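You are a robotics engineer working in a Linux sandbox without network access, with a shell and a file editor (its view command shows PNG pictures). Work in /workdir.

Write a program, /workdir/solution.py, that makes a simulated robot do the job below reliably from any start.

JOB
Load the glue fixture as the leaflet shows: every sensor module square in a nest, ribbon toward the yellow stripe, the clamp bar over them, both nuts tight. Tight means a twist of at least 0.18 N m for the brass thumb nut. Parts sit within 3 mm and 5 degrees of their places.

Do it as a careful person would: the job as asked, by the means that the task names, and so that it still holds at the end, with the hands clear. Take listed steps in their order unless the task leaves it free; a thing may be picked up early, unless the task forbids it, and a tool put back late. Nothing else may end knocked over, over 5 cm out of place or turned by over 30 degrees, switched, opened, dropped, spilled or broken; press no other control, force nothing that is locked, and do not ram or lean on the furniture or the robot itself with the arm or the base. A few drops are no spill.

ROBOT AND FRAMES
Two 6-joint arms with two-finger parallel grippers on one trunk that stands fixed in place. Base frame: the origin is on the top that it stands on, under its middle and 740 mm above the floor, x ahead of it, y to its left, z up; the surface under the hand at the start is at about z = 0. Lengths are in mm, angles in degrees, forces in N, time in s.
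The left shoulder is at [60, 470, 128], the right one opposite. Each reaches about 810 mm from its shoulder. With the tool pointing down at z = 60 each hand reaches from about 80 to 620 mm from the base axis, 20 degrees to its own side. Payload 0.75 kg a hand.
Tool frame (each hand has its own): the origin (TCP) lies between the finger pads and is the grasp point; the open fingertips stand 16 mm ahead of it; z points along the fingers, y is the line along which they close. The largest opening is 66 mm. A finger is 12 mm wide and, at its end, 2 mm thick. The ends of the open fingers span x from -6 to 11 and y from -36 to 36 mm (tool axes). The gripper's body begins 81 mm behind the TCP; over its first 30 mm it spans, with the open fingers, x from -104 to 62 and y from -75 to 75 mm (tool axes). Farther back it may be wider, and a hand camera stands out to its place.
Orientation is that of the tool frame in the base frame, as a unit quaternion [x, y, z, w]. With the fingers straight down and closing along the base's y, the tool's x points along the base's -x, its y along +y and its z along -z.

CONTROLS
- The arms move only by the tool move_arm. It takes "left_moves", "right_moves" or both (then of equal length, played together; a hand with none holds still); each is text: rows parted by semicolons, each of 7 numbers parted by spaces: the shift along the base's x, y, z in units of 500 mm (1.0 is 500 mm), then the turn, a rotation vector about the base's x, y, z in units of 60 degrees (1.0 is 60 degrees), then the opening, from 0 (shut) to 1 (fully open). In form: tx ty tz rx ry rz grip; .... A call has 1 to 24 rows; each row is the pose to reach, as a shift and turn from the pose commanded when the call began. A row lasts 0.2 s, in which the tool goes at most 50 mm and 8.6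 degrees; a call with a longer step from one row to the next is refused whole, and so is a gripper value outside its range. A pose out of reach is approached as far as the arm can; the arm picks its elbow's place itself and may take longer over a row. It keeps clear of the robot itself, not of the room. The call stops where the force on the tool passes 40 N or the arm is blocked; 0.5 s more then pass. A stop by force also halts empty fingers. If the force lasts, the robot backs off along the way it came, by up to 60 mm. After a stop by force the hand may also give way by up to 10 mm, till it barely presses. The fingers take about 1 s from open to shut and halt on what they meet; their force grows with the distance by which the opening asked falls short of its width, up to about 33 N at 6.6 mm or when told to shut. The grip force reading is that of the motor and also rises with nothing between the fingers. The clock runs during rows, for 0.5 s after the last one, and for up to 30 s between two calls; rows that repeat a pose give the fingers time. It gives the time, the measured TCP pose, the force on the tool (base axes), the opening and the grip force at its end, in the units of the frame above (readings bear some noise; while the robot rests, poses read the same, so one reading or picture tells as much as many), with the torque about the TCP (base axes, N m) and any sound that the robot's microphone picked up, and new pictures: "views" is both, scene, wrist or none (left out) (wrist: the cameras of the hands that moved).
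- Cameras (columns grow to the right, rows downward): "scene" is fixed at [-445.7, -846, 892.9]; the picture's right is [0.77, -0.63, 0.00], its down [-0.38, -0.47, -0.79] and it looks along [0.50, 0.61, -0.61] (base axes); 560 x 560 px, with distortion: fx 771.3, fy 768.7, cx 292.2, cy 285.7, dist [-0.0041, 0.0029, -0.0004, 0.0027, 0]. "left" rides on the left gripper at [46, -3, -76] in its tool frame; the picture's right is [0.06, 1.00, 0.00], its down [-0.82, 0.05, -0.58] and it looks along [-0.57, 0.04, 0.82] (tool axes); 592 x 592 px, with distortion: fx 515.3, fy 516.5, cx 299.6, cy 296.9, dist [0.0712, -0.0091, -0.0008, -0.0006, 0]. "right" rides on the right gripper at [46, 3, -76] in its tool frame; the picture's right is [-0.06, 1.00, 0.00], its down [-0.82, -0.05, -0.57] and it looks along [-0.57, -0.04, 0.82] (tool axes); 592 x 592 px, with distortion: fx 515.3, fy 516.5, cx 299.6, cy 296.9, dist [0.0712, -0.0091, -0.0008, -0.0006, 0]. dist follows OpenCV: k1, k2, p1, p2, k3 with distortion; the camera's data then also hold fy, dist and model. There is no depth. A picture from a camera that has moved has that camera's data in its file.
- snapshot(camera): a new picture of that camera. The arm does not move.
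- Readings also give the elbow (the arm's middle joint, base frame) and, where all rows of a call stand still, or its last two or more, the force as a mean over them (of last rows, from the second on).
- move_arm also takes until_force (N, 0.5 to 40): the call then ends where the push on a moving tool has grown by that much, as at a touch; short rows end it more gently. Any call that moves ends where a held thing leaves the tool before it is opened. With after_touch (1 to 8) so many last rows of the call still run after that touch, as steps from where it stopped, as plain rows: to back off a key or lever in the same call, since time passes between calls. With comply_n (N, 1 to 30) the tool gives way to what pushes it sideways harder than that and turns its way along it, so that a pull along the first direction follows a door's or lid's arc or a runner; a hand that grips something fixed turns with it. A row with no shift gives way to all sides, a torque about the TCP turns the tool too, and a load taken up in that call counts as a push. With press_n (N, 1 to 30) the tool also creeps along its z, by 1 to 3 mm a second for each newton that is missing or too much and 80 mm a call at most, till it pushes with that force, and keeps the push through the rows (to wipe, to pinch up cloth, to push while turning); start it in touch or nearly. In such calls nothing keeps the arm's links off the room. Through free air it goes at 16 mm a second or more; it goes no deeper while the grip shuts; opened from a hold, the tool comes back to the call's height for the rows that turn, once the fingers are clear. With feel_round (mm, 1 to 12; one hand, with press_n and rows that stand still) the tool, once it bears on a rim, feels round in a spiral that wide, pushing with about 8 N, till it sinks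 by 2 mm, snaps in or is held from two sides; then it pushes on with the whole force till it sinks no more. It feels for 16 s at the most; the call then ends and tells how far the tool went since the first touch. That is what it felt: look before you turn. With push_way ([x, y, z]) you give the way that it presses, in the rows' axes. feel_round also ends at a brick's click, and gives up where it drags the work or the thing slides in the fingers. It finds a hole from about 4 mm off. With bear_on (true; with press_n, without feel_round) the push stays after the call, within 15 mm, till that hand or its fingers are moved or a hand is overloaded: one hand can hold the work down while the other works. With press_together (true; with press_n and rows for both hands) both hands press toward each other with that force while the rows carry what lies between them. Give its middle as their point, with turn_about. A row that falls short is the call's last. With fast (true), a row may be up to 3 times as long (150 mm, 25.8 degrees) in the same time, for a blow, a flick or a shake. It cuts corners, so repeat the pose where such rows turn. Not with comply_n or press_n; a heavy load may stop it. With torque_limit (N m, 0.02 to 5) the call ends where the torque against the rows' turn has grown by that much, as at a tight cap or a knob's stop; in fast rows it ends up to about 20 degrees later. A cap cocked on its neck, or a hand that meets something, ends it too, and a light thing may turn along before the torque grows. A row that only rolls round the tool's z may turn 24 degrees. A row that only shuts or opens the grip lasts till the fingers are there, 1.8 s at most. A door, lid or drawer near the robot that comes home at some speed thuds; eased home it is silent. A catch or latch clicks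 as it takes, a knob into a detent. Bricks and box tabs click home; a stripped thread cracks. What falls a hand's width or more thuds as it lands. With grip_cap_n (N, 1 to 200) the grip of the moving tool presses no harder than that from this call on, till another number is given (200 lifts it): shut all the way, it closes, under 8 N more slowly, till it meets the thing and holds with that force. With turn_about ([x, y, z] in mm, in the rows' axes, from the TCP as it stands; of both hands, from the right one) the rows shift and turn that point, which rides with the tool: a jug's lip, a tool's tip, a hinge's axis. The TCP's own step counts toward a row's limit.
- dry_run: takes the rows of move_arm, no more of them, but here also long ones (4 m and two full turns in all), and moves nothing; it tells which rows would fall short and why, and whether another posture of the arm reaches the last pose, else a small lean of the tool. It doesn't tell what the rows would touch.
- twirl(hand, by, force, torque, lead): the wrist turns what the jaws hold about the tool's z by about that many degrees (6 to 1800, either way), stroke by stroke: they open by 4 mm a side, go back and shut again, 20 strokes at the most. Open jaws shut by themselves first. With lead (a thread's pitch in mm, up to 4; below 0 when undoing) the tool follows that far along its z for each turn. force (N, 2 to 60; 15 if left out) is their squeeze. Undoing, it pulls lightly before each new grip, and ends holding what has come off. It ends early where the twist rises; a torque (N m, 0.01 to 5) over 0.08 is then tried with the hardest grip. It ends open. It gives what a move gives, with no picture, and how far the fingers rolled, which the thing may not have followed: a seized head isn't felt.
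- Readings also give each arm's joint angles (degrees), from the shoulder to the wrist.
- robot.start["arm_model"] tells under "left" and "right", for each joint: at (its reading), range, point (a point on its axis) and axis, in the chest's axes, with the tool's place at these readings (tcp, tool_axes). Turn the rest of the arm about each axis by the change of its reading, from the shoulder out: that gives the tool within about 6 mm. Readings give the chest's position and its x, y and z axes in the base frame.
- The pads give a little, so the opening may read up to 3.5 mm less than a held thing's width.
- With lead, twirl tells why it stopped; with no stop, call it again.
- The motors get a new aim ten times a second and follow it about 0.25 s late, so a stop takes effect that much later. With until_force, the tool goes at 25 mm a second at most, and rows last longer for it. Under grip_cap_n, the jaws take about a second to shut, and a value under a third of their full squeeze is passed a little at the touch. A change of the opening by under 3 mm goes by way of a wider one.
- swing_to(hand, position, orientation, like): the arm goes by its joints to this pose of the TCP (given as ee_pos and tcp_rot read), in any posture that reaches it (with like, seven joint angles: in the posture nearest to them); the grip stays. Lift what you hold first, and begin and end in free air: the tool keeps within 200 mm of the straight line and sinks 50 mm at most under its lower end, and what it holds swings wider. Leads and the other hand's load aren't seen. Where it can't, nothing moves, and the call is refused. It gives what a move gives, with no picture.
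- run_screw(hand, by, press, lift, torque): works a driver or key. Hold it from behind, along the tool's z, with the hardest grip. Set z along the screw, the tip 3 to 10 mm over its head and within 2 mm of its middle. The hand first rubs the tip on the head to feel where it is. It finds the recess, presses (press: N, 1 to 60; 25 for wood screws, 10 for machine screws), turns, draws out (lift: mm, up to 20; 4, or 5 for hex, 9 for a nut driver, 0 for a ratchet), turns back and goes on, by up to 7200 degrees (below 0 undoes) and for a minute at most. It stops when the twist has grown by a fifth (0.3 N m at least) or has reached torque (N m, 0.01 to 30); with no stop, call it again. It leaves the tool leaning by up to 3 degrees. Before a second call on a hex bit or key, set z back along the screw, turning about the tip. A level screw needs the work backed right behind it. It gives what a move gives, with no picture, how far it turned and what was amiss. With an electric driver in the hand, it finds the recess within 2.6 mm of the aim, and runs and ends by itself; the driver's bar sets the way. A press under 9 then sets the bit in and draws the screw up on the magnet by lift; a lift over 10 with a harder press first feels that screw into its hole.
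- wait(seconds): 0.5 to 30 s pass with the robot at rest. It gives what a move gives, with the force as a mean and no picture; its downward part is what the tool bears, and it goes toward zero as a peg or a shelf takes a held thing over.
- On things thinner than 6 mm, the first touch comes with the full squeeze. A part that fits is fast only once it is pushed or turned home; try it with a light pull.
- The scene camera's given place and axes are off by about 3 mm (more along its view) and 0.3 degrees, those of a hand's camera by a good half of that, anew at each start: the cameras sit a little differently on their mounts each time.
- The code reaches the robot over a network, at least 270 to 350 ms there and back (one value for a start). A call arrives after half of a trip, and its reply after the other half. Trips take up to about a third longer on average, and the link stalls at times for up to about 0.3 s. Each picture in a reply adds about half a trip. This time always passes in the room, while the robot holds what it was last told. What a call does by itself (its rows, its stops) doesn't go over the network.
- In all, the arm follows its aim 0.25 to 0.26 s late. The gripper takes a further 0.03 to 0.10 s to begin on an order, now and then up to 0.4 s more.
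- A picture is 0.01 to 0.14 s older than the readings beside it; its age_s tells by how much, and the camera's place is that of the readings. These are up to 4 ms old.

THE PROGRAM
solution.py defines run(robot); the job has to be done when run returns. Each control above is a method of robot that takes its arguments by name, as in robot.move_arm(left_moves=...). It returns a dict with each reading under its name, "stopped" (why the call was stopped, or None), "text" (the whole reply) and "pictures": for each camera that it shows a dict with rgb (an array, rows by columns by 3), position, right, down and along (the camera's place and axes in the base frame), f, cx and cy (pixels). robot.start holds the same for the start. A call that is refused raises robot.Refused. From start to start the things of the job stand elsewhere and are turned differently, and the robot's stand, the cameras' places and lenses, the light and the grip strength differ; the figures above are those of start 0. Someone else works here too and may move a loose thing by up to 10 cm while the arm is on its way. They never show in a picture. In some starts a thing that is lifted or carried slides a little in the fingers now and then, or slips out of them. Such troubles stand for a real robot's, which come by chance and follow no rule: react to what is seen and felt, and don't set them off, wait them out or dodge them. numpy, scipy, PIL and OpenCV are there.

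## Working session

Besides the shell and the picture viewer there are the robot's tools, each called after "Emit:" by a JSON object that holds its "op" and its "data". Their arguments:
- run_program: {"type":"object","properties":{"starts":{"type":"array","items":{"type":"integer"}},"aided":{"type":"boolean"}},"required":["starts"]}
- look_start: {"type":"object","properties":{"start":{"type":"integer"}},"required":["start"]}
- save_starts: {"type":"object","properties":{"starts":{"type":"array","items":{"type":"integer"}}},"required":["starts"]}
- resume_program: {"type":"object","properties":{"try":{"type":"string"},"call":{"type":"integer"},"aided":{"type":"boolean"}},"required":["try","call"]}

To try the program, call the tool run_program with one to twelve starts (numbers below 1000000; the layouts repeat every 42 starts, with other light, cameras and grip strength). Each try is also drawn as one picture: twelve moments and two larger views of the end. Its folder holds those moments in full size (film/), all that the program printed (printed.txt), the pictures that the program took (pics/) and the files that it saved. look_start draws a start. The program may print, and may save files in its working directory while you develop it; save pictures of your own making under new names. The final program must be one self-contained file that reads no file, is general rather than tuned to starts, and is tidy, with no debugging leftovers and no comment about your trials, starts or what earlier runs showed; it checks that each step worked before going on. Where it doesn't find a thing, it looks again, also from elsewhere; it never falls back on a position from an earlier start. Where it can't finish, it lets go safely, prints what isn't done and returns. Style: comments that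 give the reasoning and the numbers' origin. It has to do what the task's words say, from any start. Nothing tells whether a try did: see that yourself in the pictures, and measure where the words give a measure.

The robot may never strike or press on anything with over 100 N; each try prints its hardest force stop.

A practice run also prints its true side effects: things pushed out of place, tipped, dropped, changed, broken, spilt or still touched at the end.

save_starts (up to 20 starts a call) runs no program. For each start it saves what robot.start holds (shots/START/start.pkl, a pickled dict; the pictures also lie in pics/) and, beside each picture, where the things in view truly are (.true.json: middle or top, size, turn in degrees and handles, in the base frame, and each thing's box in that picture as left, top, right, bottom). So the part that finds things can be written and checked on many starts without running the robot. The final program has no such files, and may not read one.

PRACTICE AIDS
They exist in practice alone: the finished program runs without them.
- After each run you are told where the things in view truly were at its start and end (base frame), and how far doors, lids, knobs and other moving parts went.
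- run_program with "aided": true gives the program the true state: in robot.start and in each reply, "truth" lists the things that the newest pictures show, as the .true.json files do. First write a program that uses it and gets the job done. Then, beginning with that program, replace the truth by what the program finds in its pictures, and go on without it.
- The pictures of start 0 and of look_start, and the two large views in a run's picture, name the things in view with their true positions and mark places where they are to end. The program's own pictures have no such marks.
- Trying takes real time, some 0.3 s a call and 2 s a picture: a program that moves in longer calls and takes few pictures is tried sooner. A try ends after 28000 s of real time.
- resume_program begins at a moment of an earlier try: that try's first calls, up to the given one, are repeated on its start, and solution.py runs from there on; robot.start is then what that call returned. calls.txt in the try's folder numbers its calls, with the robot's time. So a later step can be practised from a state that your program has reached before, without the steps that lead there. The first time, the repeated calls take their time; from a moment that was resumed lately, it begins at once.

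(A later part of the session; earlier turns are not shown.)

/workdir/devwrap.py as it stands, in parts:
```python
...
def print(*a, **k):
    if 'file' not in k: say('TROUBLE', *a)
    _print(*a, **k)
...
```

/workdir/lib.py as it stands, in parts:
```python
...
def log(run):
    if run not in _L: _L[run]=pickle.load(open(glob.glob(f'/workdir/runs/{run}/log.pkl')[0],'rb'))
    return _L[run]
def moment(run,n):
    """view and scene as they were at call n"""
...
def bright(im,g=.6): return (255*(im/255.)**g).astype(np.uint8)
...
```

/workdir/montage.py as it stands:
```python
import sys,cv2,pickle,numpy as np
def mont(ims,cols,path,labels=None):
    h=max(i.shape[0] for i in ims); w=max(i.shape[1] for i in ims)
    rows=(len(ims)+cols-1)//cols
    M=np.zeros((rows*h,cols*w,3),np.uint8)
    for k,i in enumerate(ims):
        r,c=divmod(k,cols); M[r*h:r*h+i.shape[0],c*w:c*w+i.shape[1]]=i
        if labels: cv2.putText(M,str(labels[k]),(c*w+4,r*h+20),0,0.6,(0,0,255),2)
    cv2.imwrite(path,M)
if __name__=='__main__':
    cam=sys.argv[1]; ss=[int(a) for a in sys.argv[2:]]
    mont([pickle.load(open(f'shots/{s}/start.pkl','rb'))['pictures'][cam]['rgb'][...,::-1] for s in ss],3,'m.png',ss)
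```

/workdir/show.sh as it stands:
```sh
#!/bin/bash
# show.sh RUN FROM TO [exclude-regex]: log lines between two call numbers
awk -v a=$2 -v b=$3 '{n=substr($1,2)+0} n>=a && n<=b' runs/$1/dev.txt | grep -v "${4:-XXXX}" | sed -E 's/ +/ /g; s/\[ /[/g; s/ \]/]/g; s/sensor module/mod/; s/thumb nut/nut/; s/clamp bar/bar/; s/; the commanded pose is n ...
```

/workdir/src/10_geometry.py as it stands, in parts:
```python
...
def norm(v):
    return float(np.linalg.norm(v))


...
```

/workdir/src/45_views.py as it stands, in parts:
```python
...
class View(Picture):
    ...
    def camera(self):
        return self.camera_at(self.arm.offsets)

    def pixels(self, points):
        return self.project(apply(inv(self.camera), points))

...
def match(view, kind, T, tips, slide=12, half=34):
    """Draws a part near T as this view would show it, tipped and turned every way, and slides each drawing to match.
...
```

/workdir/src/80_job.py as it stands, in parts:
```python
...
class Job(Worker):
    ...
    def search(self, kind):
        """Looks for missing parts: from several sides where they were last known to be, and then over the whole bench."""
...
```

Emit:
{"op": "run_program", "data": {"starts": [34,35,37,38,39,40,41,25], "aided": true}}

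```text
start 34: the program ran to its end; ended at 961 s after 341 calls; force stops 0; side effects: none; picture: runs/037_start34/film.png
truly, at the start (base frame, mm): sensor module middle [409.0, 113.0, 14.0], turned 117.0 degrees; sensor module middle [89.0, 201.0, 14.0], turned -12.0 degrees; sensor module middle [227.0, 329.0, 14.0], turned -117.0 degrees; sensor module middle [262.0, -76.0, 33.0], turned -81.0 degrees; clamp bar middle [183.0, -303.0, 4.0], turned -70.0 degrees; brass thumb nut middle [381.0, 38.0, 8.0], turned -158.0 degrees; brass thumb nut middle [413.0, -24.0, 8.0], turned -11.0 degrees; leaflet middle [574.0, -68.0, 133.0], turned -93.0 degrees; blue carrier tray middle [287.0, 283.0, 4.0], turned -94.0 degrees
truly, at the end (base frame, mm): sensor module middle [409.0, 113.0, 14.0], turned 117.0 degrees; sensor module middle [93.0, 217.0, 14.0], turned -42.0 degrees; sensor module middle [227.0, 329.0, 14.0], turned -117.0 degrees; sensor module middle [264.0, -81.0, 32.0], turned -95.0 degrees; clamp bar middle [183.0, -303.0, 4.0], turned -70.0 degrees; brass thumb nut middle [122.0, -1.0, 8.0], turned -105.0 degrees; blue carrier tray middle [287.0, 283.0, 4.0], turned -94.0 degrees
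Trying anew: dropped on purpose
Trying anew: there is no room to grip the thumb nut that way
Trying anew: dropped on purpose
Trying anew: dropped on purpose
Trying anew: dropped on purpose
Trying anew: the thumb nut is not where it was
Trying anew: the thumb nut lies otherwise than it seemed
Trying anew: the thumb nut lies otherwise than it seemed
Trying anew: the thumb nut is not where it was
Trying anew: the thumb nut is not where it was
Trying anew: the thumb nut is not where it was
Trying anew: the thumb nut is not where it was
Trying anew: the thumb nut is not where it was
Trying anew: the thumb nut lies otherwise than it seemed
Trying anew: the thumb nut is not where it was
Trying anew: the thumb nut is not where it was
Trying anew: the thumb nut lies otherwise than it seemed
Trying anew: the thumb nut is not where it was
Trying anew: the thumb nut is not where it was
Trying anew: the thumb nut lies otherwise than it seemed
Trying anew: the thumb nut is not where it was
Not in place: thumb nut

start 35: the program ran to its end; ended at 603 s after 268 calls; force stops 0; side effects: none; picture: runs/037_start35/film.png
truly, at the start (base frame, mm): sensor module middle [140.0, 265.0, 14.0], turned 42.0 degrees; sensor module middle [381.0, 41.0, 14.0], turned 154.0 degrees; sensor module middle [83.0, 304.0, 14.0], turned 148.0 degrees; sensor module middle [262.0, 24.0, 33.0], turned -81.0 degrees; clamp bar middle [372.0, -294.0, 4.0], turned -90.0 degrees; brass thumb nut middle [301.0, -194.0, 8.0], turned 54.0 degrees; brass thumb nut middle [88.0, -49.0, 8.0], turned 135.0 degrees; blue carrier tray middle [260.0, 335.0, 4.0], turned -90.0 degrees; leaflet middle [575.0, 40.0, 133.0], turned -79.0 degrees
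truly, at the end (base frame, mm): sensor module middle [140.0, 265.0, 14.0], turned 42.0 degrees; sensor module middle [381.0, 41.0, 14.0], turned 154.0 degrees; sensor module middle [83.0, 304.0, 14.0], turned 148.0 degrees; sensor module middle [262.0, 24.0, 33.0], turned -81.0 degrees; clamp bar middle [372.0, -294.0, 4.0], turned -90.0 degrees; brass thumb nut middle [260.0, -68.0, 49.0], turned -39.0 degrees; brass thumb nut middle [260.0, 168.0, 49.0], turned -20.0 degrees; blue carrier tray middle [260.0, 335.0, 4.0], turned -90.0 degrees
Trying anew: dropped on purpose
Trying anew: no hand can get at the thumb nut
Trying anew: the thumb nut lies otherwise than it seemed
Trying anew: there is no room to grip the thumb nut that way
Trying anew: there is no room to grip the thumb nut that way
Trying anew: dropped on purpose
Trying anew: dropped on purpose
Trying anew: dropped on purpose

start 37: the program ran to its end; ended at 565 s after 190 calls; force stops 0; side effects: none; picture: runs/037_start37/film.png
truly, at the start (base frame, mm): sensor module middle [69.0, 299.0, 14.0], turned 39.0 degrees; sensor module middle [385.0, 236.0, 14.0], turned 62.0 degrees; sensor module middle [152.0, 45.0, 14.0], turned -126.0 degrees; sensor module middle [262.0, -76.0, 33.0], turned -81.0 degrees; clamp bar middle [370.0, -262.0, 4.0], turned 88.0 degrees; brass thumb nut middle [244.0, -376.0, 8.0], turned 86.0 degrees; brass thumb nut middle [200.0, -211.0, 8.0], turned 155.0 degrees; leaflet middle [536.0, -17.0, 133.0], turned -91.0 degrees; blue carrier tray middle [145.0, 144.0, 4.0], turned -122.0 degrees
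truly, at the end (base frame, mm): sensor module middle [69.0, 299.0, 14.0], turned 39.0 degrees; sensor module middle [152.0, 45.0, 14.0], turned -126.0 degrees; sensor module middle [266.0, -81.0, 33.0], turned -80.0 degrees; clamp bar middle [370.0, -262.0, 4.0], turned 88.0 degrees; brass thumb nut middle [244.0, -376.0, 8.0], turned 86.0 degrees; brass thumb nut middle [264.0, -25.0, 25.0], turned -71.0 degrees
Trying anew: dropped on purpose
Trying anew: there is no room to grip the thumb nut that way
Trying anew: the fingers did not shut on the thumb nut as they should
Trying anew: there is no room to grip the thumb nut that way
Trying anew: there is no room to grip the thumb nut that way
Trying anew: no hand can get at the thumb nut
Trying anew: there is no room to grip the thumb nut that way
Trying anew: there is no room to grip the thumb nut that way
Trying anew: the thumb nut is not where it was
Trying anew: there is no room to grip the thumb nut that way
Trying anew: there is no room to grip the thumb nut that way
Trying anew: there is no room to grip the thumb nut that way
Trying anew: there is no room to grip the thumb nut that way
Trying anew: there is no room to grip the thumb nut that way
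Trying anew: the thumb nut lies otherwise than it seemed
Trying anew: there is no room to grip the thumb nut that way
Trying anew: there is no room to grip the thumb nut that way
Trying anew: there is no room to grip the thumb nut that way
Trying anew: the thumb nut lies otherwise than it seemed
Trying anew: there is no room to grip the thumb nut that way
Trying anew: the right hand has met something
Not in place: thumb nut

start 38: the program ran to its end; ended at 1007 s after 361 calls; force stops 0; side effects: none; picture: runs/037_start38/film.png
truly, at the start (base frame, mm): sensor module middle [343.0, 222.0, 14.0], turned -69.0 degrees; sensor module middle [354.0, -37.0, 14.0], turned -166.0 degrees; sensor module middle [175.0, 203.0, 14.0], turned -37.0 degrees; sensor module middle [262.0, 24.0, 33.0], turned -81.0 degrees; clamp bar middle [333.0, -339.0, 4.0], turned 93.0 degrees; brass thumb nut middle [119.0, -126.0, 8.0], turned -164.0 degrees; brass thumb nut middle [63.0, -175.0, 8.0], turned 129.0 degrees; leaflet middle [579.0, 59.0, 133.0], turned -101.0 degrees; blue carrier tray middle [260.0, 335.0, 4.0], turned -90.0 degrees
truly, at the end (base frame, mm): sensor module middle [343.0, 222.0, 14.0], turned -69.0 degrees; sensor module middle [354.0, -37.0, 14.0], turned -166.0 degrees; sensor module middle [175.0, 203.0, 14.0], turned -37.0 degrees; sensor module middle [262.0, 24.0, 33.0], turned -81.0 degrees; clamp bar middle [333.0, -339.0, 4.0], turned 93.0 degrees; brass thumb nut middle [163.0, -174.0, 8.0], turned -56.0 degrees; brass thumb nut middle [120.0, -54.0, 13.0], turned 22.0 degrees; blue carrier tray middle [260.0, 335.0, 4.0], turned -90.0 degrees
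Trying anew: dropped on purpose
Trying anew: there is no room to grip the thumb nut that way
Trying anew: the thumb nut lies otherwise than it seemed
Trying anew: the thumb nut is not where it was
Trying anew: the thumb nut is not where it was
Trying anew: the thumb nut is not where it was
Trying anew: the thumb nut is not where it was
Trying anew: the thumb nut is not where it was
Trying anew: the thumb nut lies otherwise than it seemed
Trying anew: the thumb nut is not where it was
Trying anew: the thumb nut is not where it was
Trying anew: the thumb nut lies otherwise than it seemed
Trying anew: the thumb nut is not where it was
Trying anew: the thumb nut lies otherwise than it seemed
Trying anew: the thumb nut is not where it was
Trying anew: dropped on purpose
Trying anew: the thumb nut lies otherwise than it seemed
Trying anew: dropped on purpose
Trying anew: dropped on purpose
Trying anew: there is no room to grip the thumb nut that way
Trying anew: the thumb nut lies otherwise than it seemed
Not in place: thumb nut

start 39: the program ran to its end; ended at 674 s after 258 calls; force stops 0; side effects: none; picture: runs/037_start39/film.png
truly, at the start (base frame, mm): sensor module middle [126.0, 160.0, 14.0], turned -54.0 degrees; sensor module middle [382.0, 57.0, 14.0], turned 163.0 degrees; sensor module middle [117.0, 346.0, 14.0], turned -51.0 degrees; sensor module middle [260.0, -69.0, 33.0], turned -76.0 degrees; clamp bar middle [282.0, -485.0, 4.0], turned 147.0 degrees; brass thumb nut middle [71.0, -178.0, 8.0], turned 160.0 degrees; brass thumb nut middle [129.0, -152.0, 8.0], turned 124.0 degrees; blue carrier tray middle [260.0, 235.0, 4.0], turned -90.0 degrees; leaflet middle [572.0, -28.0, 133.0], turned -75.0 degrees
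truly, at the end (base frame, mm): sensor module middle [126.0, 160.0, 14.0], turned -54.0 degrees; sensor module middle [382.0, 57.0, 14.0], turned 163.0 degrees; sensor module middle [117.0, 346.0, 14.0], turned -51.0 degrees; sensor module middle [260.0, -69.0, 33.0], turned -76.0 degrees; clamp bar middle [282.0, -485.0, 4.0], turned 147.0 degrees; brass thumb nut middle [260.0, -168.0, 49.0], turned 63.0 degrees; brass thumb nut middle [260.0, 68.0, 49.0], turned -26.0 degrees; blue carrier tray middle [260.0, 235.0, 4.0], turned -90.0 degrees
Trying anew: dropped on purpose
Trying anew: the right arm was stopped (out of reach)
Trying anew: the thumb nut lies otherwise than it seemed
Trying anew: dropped on purpose
Trying anew: dropped on purpose
Trying anew: the thumb nut has slipped in the fingers
Trying anew: the left arm was stopped (stopped in row 1 (left hand): the held thing left the tool; the commanded pose is now the measured one)
Trying anew: the thumb nut is not where it was
Trying anew: the thumb nut lies otherwise than it seemed
Trying anew: the thumb nut has slipped in the fingers
Trying anew: the left arm was stopped (stopped in row 1 (left hand): the held thing left the tool; the commanded pose is now the measured one)
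Trying anew: the thumb nut lies otherwise than it seemed

start 40: the program ran to its end; ended at 881 s after 342 calls; force stops 0; side effects: none; picture: runs/037_start40/film.png
truly, at the start (base frame, mm): sensor module middle [400.0, 37.0, 14.0], turned 152.0 degrees; sensor module middle [369.0, 316.0, 14.0], turned -139.0 degrees; sensor module middle [141.0, 269.0, 14.0], turned -29.0 degrees; sensor module middle [262.0, 24.0, 33.0], turned -81.0 degrees; clamp bar middle [305.0, -305.0, 4.0], turned -155.0 degrees; brass thumb nut middle [192.0, -122.0, 8.0], turned 35.0 degrees; brass thumb nut middle [391.0, -61.0, 8.0], turned 26.0 degrees; leaflet middle [574.0, 114.0, 133.0], turned -78.0 degrees; blue carrier tray middle [260.0, 335.0, 4.0], turned -90.0 degrees
truly, at the end (base frame, mm): sensor module middle [400.0, 37.0, 14.0], turned 152.0 degrees; sensor module middle [369.0, 316.0, 14.0], turned -139.0 degrees; sensor module middle [141.0, 269.0, 14.0], turned -29.0 degrees; sensor module middle [262.0, 24.0, 33.0], turned -81.0 degrees; clamp bar middle [305.0, -305.0, 4.0], turned -155.0 degrees; brass thumb nut middle [192.0, -122.0, 8.0], turned 35.0 degrees; brass thumb nut middle [404.0, 118.0, 13.0], turned -151.0 degrees; blue carrier tray middle [260.0, 335.0, 4.0], turned -90.0 degrees
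Trying anew: dropped on purpose
Trying anew: the thumb nut is not where it was
Trying anew: the thumb nut lies otherwise than it seemed
Trying anew: the thumb nut lies otherwise than it seemed
Trying anew: the thumb nut is not where it was
Trying anew: the thumb nut lies otherwise than it seemed
Trying anew: the thumb nut is not where it was
Trying anew: the thumb nut lies otherwise than it seemed
Trying anew: the thumb nut is not where it was
Trying anew: the thumb nut is not where it was
Trying anew: the thumb nut lies otherwise than it seemed
Trying anew: the thumb nut is not where it was
Trying anew: the thumb nut lies otherwise than it seemed
Trying anew: the thumb nut is not where it was
Trying anew: the thumb nut is not where it was
Trying anew: the thumb nut is not where it was
Trying anew: the thumb nut is not where it was
Trying anew: the thumb nut is not where it was
Trying anew: the thumb nut is not where it was
Trying anew: the thumb nut lies otherwise than it seemed
Trying anew: the thumb nut is not where it was
Not in place: thumb nut

start 41: the program ran to its end; ended at 588 s after 243 calls; force stops 0; side effects: none; picture: runs/037_start41/film.png
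truly, at the start (base frame, mm): sensor module middle [361.0, 104.0, 14.0], turned 53.0 degrees; sensor module middle [433.0, 261.0, 14.0], turned 29.0 degrees; sensor module middle [34.0, 241.0, 14.0], turned 26.0 degrees; sensor module middle [260.0, 25.0, 33.0], turned -83.0 degrees; clamp bar middle [382.0, -299.0, 4.0], turned 59.0 degrees; brass thumb nut middle [418.0, 23.0, 8.0], turned -102.0 degrees; brass thumb nut middle [185.0, -30.0, 8.0], turned 69.0 degrees; leaflet middle [576.0, 88.0, 133.0], turned -91.0 degrees; blue carrier tray middle [260.0, 335.0, 4.0], turned -90.0 degrees
truly, at the end (base frame, mm): sensor module middle [361.0, 104.0, 14.0], turned 53.0 degrees; sensor module middle [433.0, 261.0, 14.0], turned 29.0 degrees; sensor module middle [34.0, 241.0, 14.0], turned 26.0 degrees; sensor module middle [260.0, 25.0, 33.0], turned -83.0 degrees; clamp bar middle [382.0, -299.0, 4.0], turned 59.0 degrees; brass thumb nut middle [260.0, 168.0, 49.0], turned -49.0 degrees; brass thumb nut middle [260.0, -68.0, 49.0], turned -168.0 degrees; blue carrier tray middle [260.0, 335.0, 4.0], turned -90.0 degrees
Trying anew: dropped on purpose
Trying anew: dropped on purpose
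Trying anew: the thumb nut is not where it was
Trying anew: dropped on purpose
Trying anew: the thumb nut lies otherwise than it seemed
Trying anew: dropped on purpose

start 25: the program ran to its end; ended at 851 s after 419 calls; force stops 0; side effects: none; picture: runs/037_start25/film.png
truly, at the start (base frame, mm): sensor module middle [366.0, 347.0, 14.0], turned -150.0 degrees; sensor module middle [319.0, 130.0, 14.0], turned -14.0 degrees; sensor module middle [321.0, 1.0, 14.0], turned 46.0 degrees; sensor module middle [212.0, -126.0, 33.0], turned -81.0 degrees; clamp bar middle [323.0, -257.0, 4.0], turned -87.0 degrees; brass thumb nut middle [448.0, -449.0, 8.0], turned -76.0 degrees; brass thumb nut middle [23.0, -287.0, 8.0], turned 14.0 degrees; blue carrier tray middle [210.0, 185.0, 4.0], turned -90.0 degrees; leaflet middle [498.0, -170.0, 133.0], turned -82.0 degrees
truly, at the end (base frame, mm): sensor module middle [366.0, 347.0, 14.0], turned -150.0 degrees; sensor module middle [319.0, 130.0, 14.0], turned -14.0 degrees; sensor module middle [212.0, -126.0, 33.0], turned -81.0 degrees; clamp bar middle [323.0, -257.0, 4.0], turned -87.0 degrees; brass thumb nut middle [210.0, 18.0, 49.0], turned 76.0 degrees; leaflet middle [498.0, -170.0, 133.0], turned -82.0 degrees; blue carrier tray middle [210.0, 185.0, 4.0], turned -90.0 degrees
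Trying anew: there is no room to grip the thumb nut that way
Trying anew: dropped on purpose
Trying anew: the thumb nut is not where it was
Trying anew: dropped on purpose
Trying anew: dropped on purpose
Trying anew: no hand can get at the thumb nut
Trying anew: the thumb nut lies otherwise than it seemed
Trying anew: the thumb nut lies otherwise than it seemed
Trying anew: the left arm cannot go straight to [179.  42.  56.]
Trying anew: the thumb nut lies otherwise than it seemed
Trying anew: the thumb nut lies otherwise than it seemed
Trying anew: dropped on purpose
```

```bash
cd /workdir; cat > t42.py <<'E'
from lib import *
import re,lib
run=sys.argv[1]; a,b=int(sys.argv[2]),int(sys.argv[3])
ev={}
for l in open(f'runs/{run}/dev.txt'):
    m=re.match(r'\[(\d+) ',l)
    if m and re.search('TROUBLE|PICK|FETCH|SET D|DROP|INSERT|opening 0',l): ev.setdefault(int(m[1]),[]).append(re.sub(r' +',' ',l.split('] ',1)[1].strip()).replace('Trying anew: ','').replace('the thumb nut ','').replace('thumb nut ','')[:70])
V={v['n']:v for v in log(run)['views']}; last=None
for n in sorted(set(ev)|set(V)):
    if not a<=n<=b: continue
    if n in V:
        t=[(tuple(int(x) for x in t['centre']),int(t['tilt'])) for t in V[n]['truth'] if 'nut' in t['name']]
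        t=[x for x in t if x not in (last or [])]; last=(last or [])+t
        if t: print(n,'      true',t)
    for e in ev.get(n,[]): print(n,e)
E
python t42.py 037_start40 36 200
```

```text
38       true [((192, -122, 8), 0), ((391, -61, 8), 0)]
45 opening 0 -> 24.7
47       true [((390, -61, 18), 0)]
47 SET DOWN [120. -0. 0. 0. 0. 119.6]
50 DROP at [-32.4 -51.5 67.8]
50 TROUBLE dropped on purpose
54       true [((463, -7, 13), 90)]
85 FETCH [299.1 57.2 24.7 0.3 88.9 -0.2]
87 TROUBLE is not where it was
91 FETCH [468.2 -15.1 8.5 -33.7 84.2 34.3]
103 opening 0 -> 24.1
103 SET DOWN [400.8 120.5 12.8 23.3 87.8 23.4]
106       true [((398, 121, 71), 90)]
108       true [((401, 121, 30), 90)]
116       true [((402, 120, 13), 90)]
117 FETCH [402.4 119.3 12.6 23.4 87.7 23.3]
126 opening 0 -> 24.2
126 SET DOWN [400.8 120.5 12.8 23.7 87.7 23.4]
129       true [((401, 121, 68), 90)]
131       true [((400, 122, 31), 90)]
139       true [((404, 120, 13), 90)]
140 FETCH [403.5 118.8 13.1 23.3 87.6 23.5]
144 TROUBLE lies otherwise than it seemed
147 FETCH [ 424.1 119. 13.6 -109.3 -29.1 111.4]
156 opening 0 -> 24.0
156 SET DOWN [408.3 117. 2.4 -14.3 14.3 29.6]
160       true [((404, 122, 74), 160)]
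162       true [((403, 124, 26), 161)]
170       true [((403, 121, 8), 180)]
170 TROUBLE lies otherwise than it seemed
173 FETCH [410. 120.1 17.1 170.6 42.9 -3. ]
177 TROUBLE is not where it was
182 PICK left [411.4 119.5 -9.3 -0.4 -0.2 0. ] lean 0 width 25.5
186 TROUBLE lies otherwise than it seemed
189 FETCH [ 410.4 121.7 16.5 -179.4 0. -0.7]
193 TROUBLE is not where it was
198 PICK left [411.4 120.2 -9. -0.3 -0.3 0. ] lean 0 width 25.5
```

```bash
cd /workdir; cat > t43.py <<'E'
from lib import *
ims=[]
for spec in sys.argv[1:]:
    run,ns=spec.split(':')
    for n in map(int,ns.split(',')):
        V,S=moment(run,n)
        nuts=[t for t in V.truth if 'nut' in t['name']]
        t=min(nuts,key=lambda t:norm(np.array(t['centre'])-V.camera[:3,3])) if nuts else None
        im=bright(V.rgb[...,::-1],.8).copy()
        if t:
            p=V.pixels(np.array(t['centre'],float)); d=norm(np.array(t['centre'])-V.camera[:3,3]); r=int(np.clip(45*V.f/d,60,290))
            im=cv2.getRectSubPix(im,(2*r,2*r),tuple(np.clip(p,r,592-r).astype(float)))
        im=cv2.resize(im,(300,300),interpolation=cv2.INTER_AREA)
        cv2.putText(im,'%s %d t%s d%d'%(run[9:],V.n,t and int(t['tilt']),d if t else 0),(5,18),0,.6,(0,0,255),2); ims.append(im)
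while len(ims)%5: ims.append(0*ims[0])
cv2.imwrite('m.png',np.vstack([np.hstack(ims[k:k+5]) for k in range(0,len(ims),5)]))
E
python t43.py 037_start40:54,87,91,94,96,116,139,142,144,147,150,152,170,173,177,182,184,186,189,193; ./show.sh 037_start40 173 177 'slow|fixture' | head -24;  ./show.sh 037_start40 189 193 'slow|fixture' | head -20
```

```text
[173 434s] fixture 0.95/1114 [-0. 0.6 -0. 0.2 0.2 0.1]
[173 434s] FETCH nut [410. 120.1 17.1 170.6 42.9 -3.]
[175 440s] nut 1.00/74 moved [0.8 -0.5 2.9 3.7 2.5 0.] at [143.3 71.2 14.2 -174.4 -43.9 0.6] true [143. 71. 0.5] yaw 15 tilt 180
[175 440s] nut 1.00/74 moved [-0. 0.1 0. 0.1 0.1 0.] at [143.3 71.1 14.1 -174.3 -43.9 0.5] true [143. 71. 0.5] yaw 15 tilt 180
[177 443s] nut 0.61/132 moved [-0.3 -4.8 -2.3 -0.7 0.1 -0.] at [140.8 75.2 16.4 174.2 43.8 -0.1] true [143. 71. 0.5] yaw 15 tilt 180
[177 443s] nut 0.62/132 moved [-0. 0. 0. -0. -0. -0.] at [140.8 75.2 16.4 174.1 43.8 -0.1] true [143. 71. 0.5] yaw 15 tilt 180
[177 443s] nut 0.60/56 moved [-0.3 1.4 -2.7 -3.8 -0.1 0.] at [142.3 72.3 -3.6 -3.7 -1. 28.3] true [143. 71. 0.5] yaw 15 tilt 180
[177 443s] nut 0.62/132 moved [-0.1 3.1 0.3 3.4 0.4 0.] at [140.8 75. -3.5 -0.4 0.2 28.3] true [143. 71. 0.5] yaw 15 tilt 180
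[177 443s] nut 0.67/62 moved [7.5 0.1 1.6 18. 24. 0.] at [138.6 79.1 0. 40.3 54.7 -43.3] true [143. 71. 0.5] yaw 15 tilt 180
[177 443s] nut 0.37/132 moved [-1.3 0. -2.3 -3.4 -1.1 -0.] at [137.1 81.2 0.2 36.8 54.7 -41.8] true [143. 71. 0.5] yaw 15 tilt 180
[177 443s] nut 0.68/132 moved [5.5 -9.3 -3.5 -0.4 0.1 0.] at [140.7 75.2 -3.5 -0.4 0.1 0.1] true [143. 71. 0.5] yaw 15 tilt 180
[177 443s] nut 0.62/132 moved [0.1 -0. -0. 0. -0.2 0.] at [140.7 75.2 -3.5 -0.3 -0. 0.1] true [143. 71. 0.5] yaw 15 tilt 180
[177 443s] nut 0.62/132 moved [-1.6 3. 0.5 2.8 1.8 -0.] at [140.7 75.2 -3.5 -0.4 0.1 0.] true [143. 71. 0.5] yaw 15 tilt 180
[177 443s] TROUBLE Trying anew: the nut is not where it was
[189 474s] fixture 0.94/1107 [-0.4 1.4 0.5 0.2 0.2 0.]
[189 474s] FETCH nut [410.4 121.7 16.5 -179.4 0. -0.7]
[191 479s] nut 0.99/73 moved [-1.4 0.9 2.2 -1. -0.9 0.] at [141.7 70.7 14.3 179.6 0.2 -0.7] true [143. 71. 0.5] yaw 15 tilt 180
[191 479s] nut 1.00/74 moved [0. 0. 0. -0.1 0.1 0.] at [141.7 70.7 14.3 179.5 0.2 -0.6] true [143. 71. 0.5] yaw 15 tilt 180
[193 482s] nut 0.62/132 moved [-4.9 -2.5 -2.3 0.1 0.4 -0.] at [136.9 73.2 16.6 179.6 0.2 -0.1] true [143. 71. 0.5] yaw 15 tilt 180
[193 482s] nut 0.63/132 moved [0.1 0. 0.1 -0.1 0. 0.] at [137. 73.2 16.5 179.4 0.2 0.] true [143. 71. 0.5] yaw 15 tilt 180
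[193 482s] nut 0.59/55 moved [-1.7 0.8 -2.8 -2. -3.3 0.] at [140. 71.4 -3.7 -2. -3.3 0.1] true [143. 71. 0.5] yaw 15 tilt 180
[193 482s] nut 0.63/132 moved [-3.1 1.7 0.5 1.6 3.4 -0.1] at [136.9 73.1 -3.4 -0.4 0.1 0.] true [143. 71. 0.5] yaw 15 tilt 180
[193 482s] nut 0.67/64 moved [7.6 -0.1 1.6 8.9 24.9 -0.] at [133. 75.4 0.1 19.9 62.7 -20.9] true [143. 71. 0.5] yaw 15 tilt 180
[193 482s] nut 0.33/132 moved [-0.4 -0.3 -1.5 -3.5 -0.6 -0.] at [131.5 75.8 -0.3 16.7 62.6 -19.] true [143. 71. 0.5] yaw 15 tilt 180
[193 482s] nut 0.67/132 moved [8.5 -4.8 -3.4 -0.4 0. 0.] at [136.9 73.1 -3.4 -0.4 0. 0.1] true [143. 71. 0.5] yaw 15 tilt 180
[193 482s] nut 0.63/132 moved [0. 0. 0. 0. 0. -0.] at [136.9 73.1 -3.4 -0.4 0.1 0.1] true [143. 71. 0.5] yaw 15 tilt 180
[193 482s] nut 0.63/132 moved [-3. 1.6 0.5 1.5 3.2 -0.] at [137. 73. -3.5 -0.5 -0. 0.1] true [143. 71. 0.5] yaw 15 tilt 180
[193 482s] TROUBLE Trying anew: the nut is not where it was
```

View /workdir/m.png

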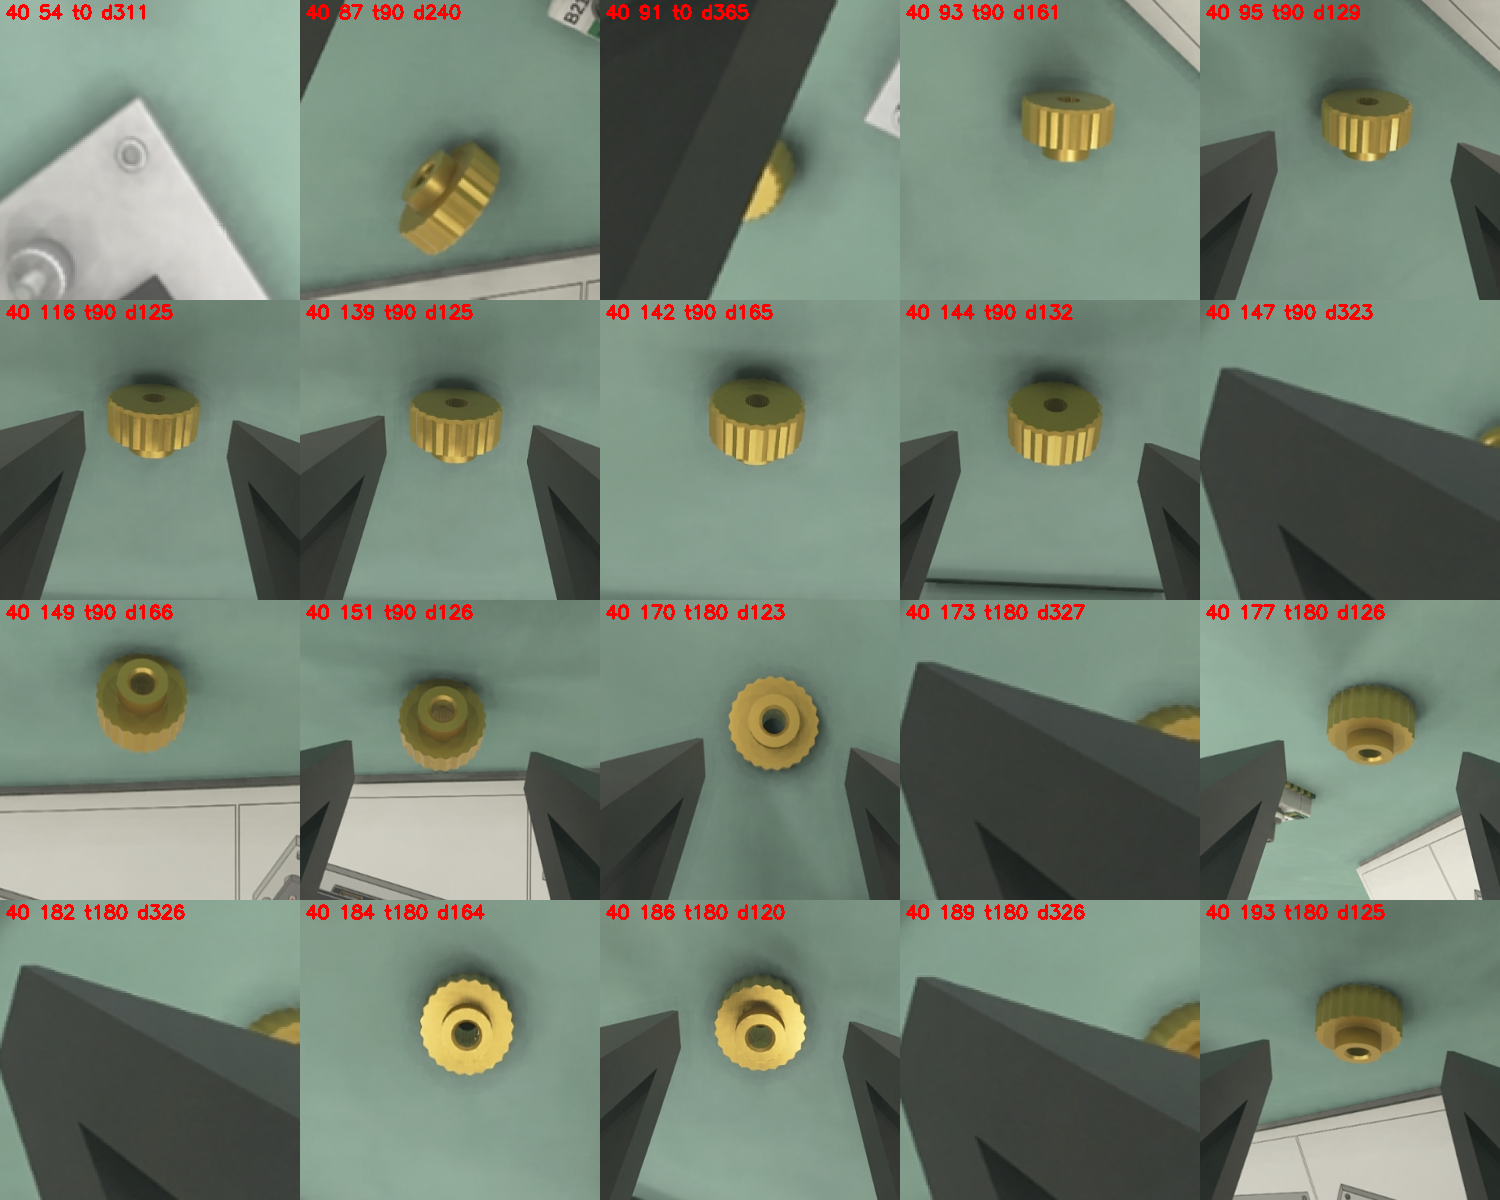

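```bash
cd /workdir && ls && wc -l src/*.py && cp -r src src_037 && cat mk.sh plan.py inject.py dropper.py
```

```text
a.txt
b.txt
cal009.pkl
dev.py
devwrap.py
dropper.py
dryB.pkl
e1.py
e2.py
ed.py
ev.sh
exp_dyn.py
exp_fric.py
exp_survey.py
gb.pkl
inject.py
kin_dev.py
lagdata.pkl
lib.py
m.png
m2.png
m3.png
mk.sh
mkres.py
models_dev.py
montage.py
p.sh
pics
plan.py
probe.py
probe_head.py
res.py
resume_state.py
runs
shots
show.sh
skipmod.py
solution.py
src
src_016
src_021
src_022
src_034
start0
stats.py
t1.py
t10.py
t11.py
t12.py
t13.py
t14.py
t15.py
t16.py
t17.py
t18.py
t2.py
t20.py
t21.py
t22.py
t23.py
t24.py
t25.py
t26.py
t27.py
t28.py
t29.py
t3.py
t30.py
t31.py
t32.py
t33.py
t34.py
t35.py
t36.py
t37.py
t38.py
t39.py
t4.py
t40.py
t41.py
t42.py
t43.py
t5.py
t6.py
t7.py
t8.py
t9.py
tmp.png
  109 src/10_geometry.py
   83 src/20_shapes.py
   93 src/25_models.py
  170 src/30_fitting.py
   68 src/35_kinematics.py
  228 src/40_arm.py
  190 src/45_views.py
  239 src/50_scene.py
  227 src/60_planning.py
  306 src/70_handling.py
  214 src/80_job.py
   12 src/90_run.py
 1939 total
#!/bin/bash
cd /workdir; cat src/[1-9]*.py devwrap.py "$@" > solution.py; python -c "import ast;ast.parse(open('solution.py').read())"; python -m pyflakes solution.py 2>/dev/null | head
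PLAN = {'thumb nut': 4}; LO = 0.15; SEED = 'b'
_undone = Job.undone
Job.undone = lambda s: [k for k in _undone(s) if k is NUT]
def tighten(s, arm, slot, tool):
    nut = s.start_thread(arm); nut.T = s.scene.fixture.T @ moved(slot, z=5); nut.placed = True; s.travel(arm, tool)
Job.tighten = tighten

# drop loads during real carries
_travel = Worker.travel
def travel(s, arm, T):
    plan = DEV.setdefault('plan', dict(PLAN))
    if arm.load and plan.get(arm.load.kind.name, 0) > 0 and not DEV.get('aside'):
        plan[arm.load.kind.name] -= 1
        return travel_and_drop(s, arm, s.aloft(arm, T), LO)
    return _travel(s, arm, T)
Worker.travel = travel
wrap_method(Worker, 'put_aside', lambda *a: DEV.update(aside=0), lambda *a: DEV.update(aside=1))
wrap_method(Job, 'step', None, lambda *a: DEV.update(aside=0))
_survey0 = Job.survey
def survey(s):
    random.seed(str(s.robot.start['left_ee_pos']) + SEED); _survey0(s)
Job.survey = survey
import random
_rows, _send = Arm.rows, Arm.send
def rows(s, moves):
    k = DEV.pop('open_from', None)
    if k is None: return _rows(s, moves)
    g = np.where(np.arange(len(moves)) >= k, s.width + 6, 0) / FULL_OPENING
    r = np.c_[np.array(moves) / np.repeat((500, 60), 3), g]
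    return {s.name + "_moves": ";".join(" ".join(f"{v:.5f}" for v in row) for row in r)}
def send(s, commands, **o):
    if DEV.get('drop_in') is not None and s.load and len(commands) > 4:
        DEV['drop_in'] -= len(commands)
        if DEV['drop_in'] < 0:
            k = int(np.clip(DEV['drop_in'] + len(commands) - 1, 0, len(commands) - 2)); DEV['drop_in'] = None
            DEV['open_from'] = k
            _send(s, commands[:k + 4], **o)
            s.hold(); s.lead, s.push = np.zeros((2, 6))
            say('DROP', s.load.kind.name, 'at', apply(inv(DEV['job'].scene.fixture.T), tips_of(s.tool)))
            raise Trouble('dropped on purpose')
    return _send(s, commands, **o)
Arm.rows, Arm.send = rows, send
def travel_and_drop(job, arm, T, lo=0.35):
    job.park(job.arms[1 - job.arms.index(arm)]); job.rise(arm)
    path = job.planner.route(arm, T); P = [forward(arm.side, q) for q in [arm.joints] + path]
    n = sum(rows_between(a, b) for a, b in zip(P, P[1:])) + 2
    DEV['drop_in'] = int(n * random.uniform(lo, 0.95))
    arm.follow(path, pace=1.0 if n > 6 else 0.5)
    DEV['drop_in'] = 0; arm.move(moved(arm.tool, z=3), pace=SLOW/3)
    DEV['drop_in'] = None
```

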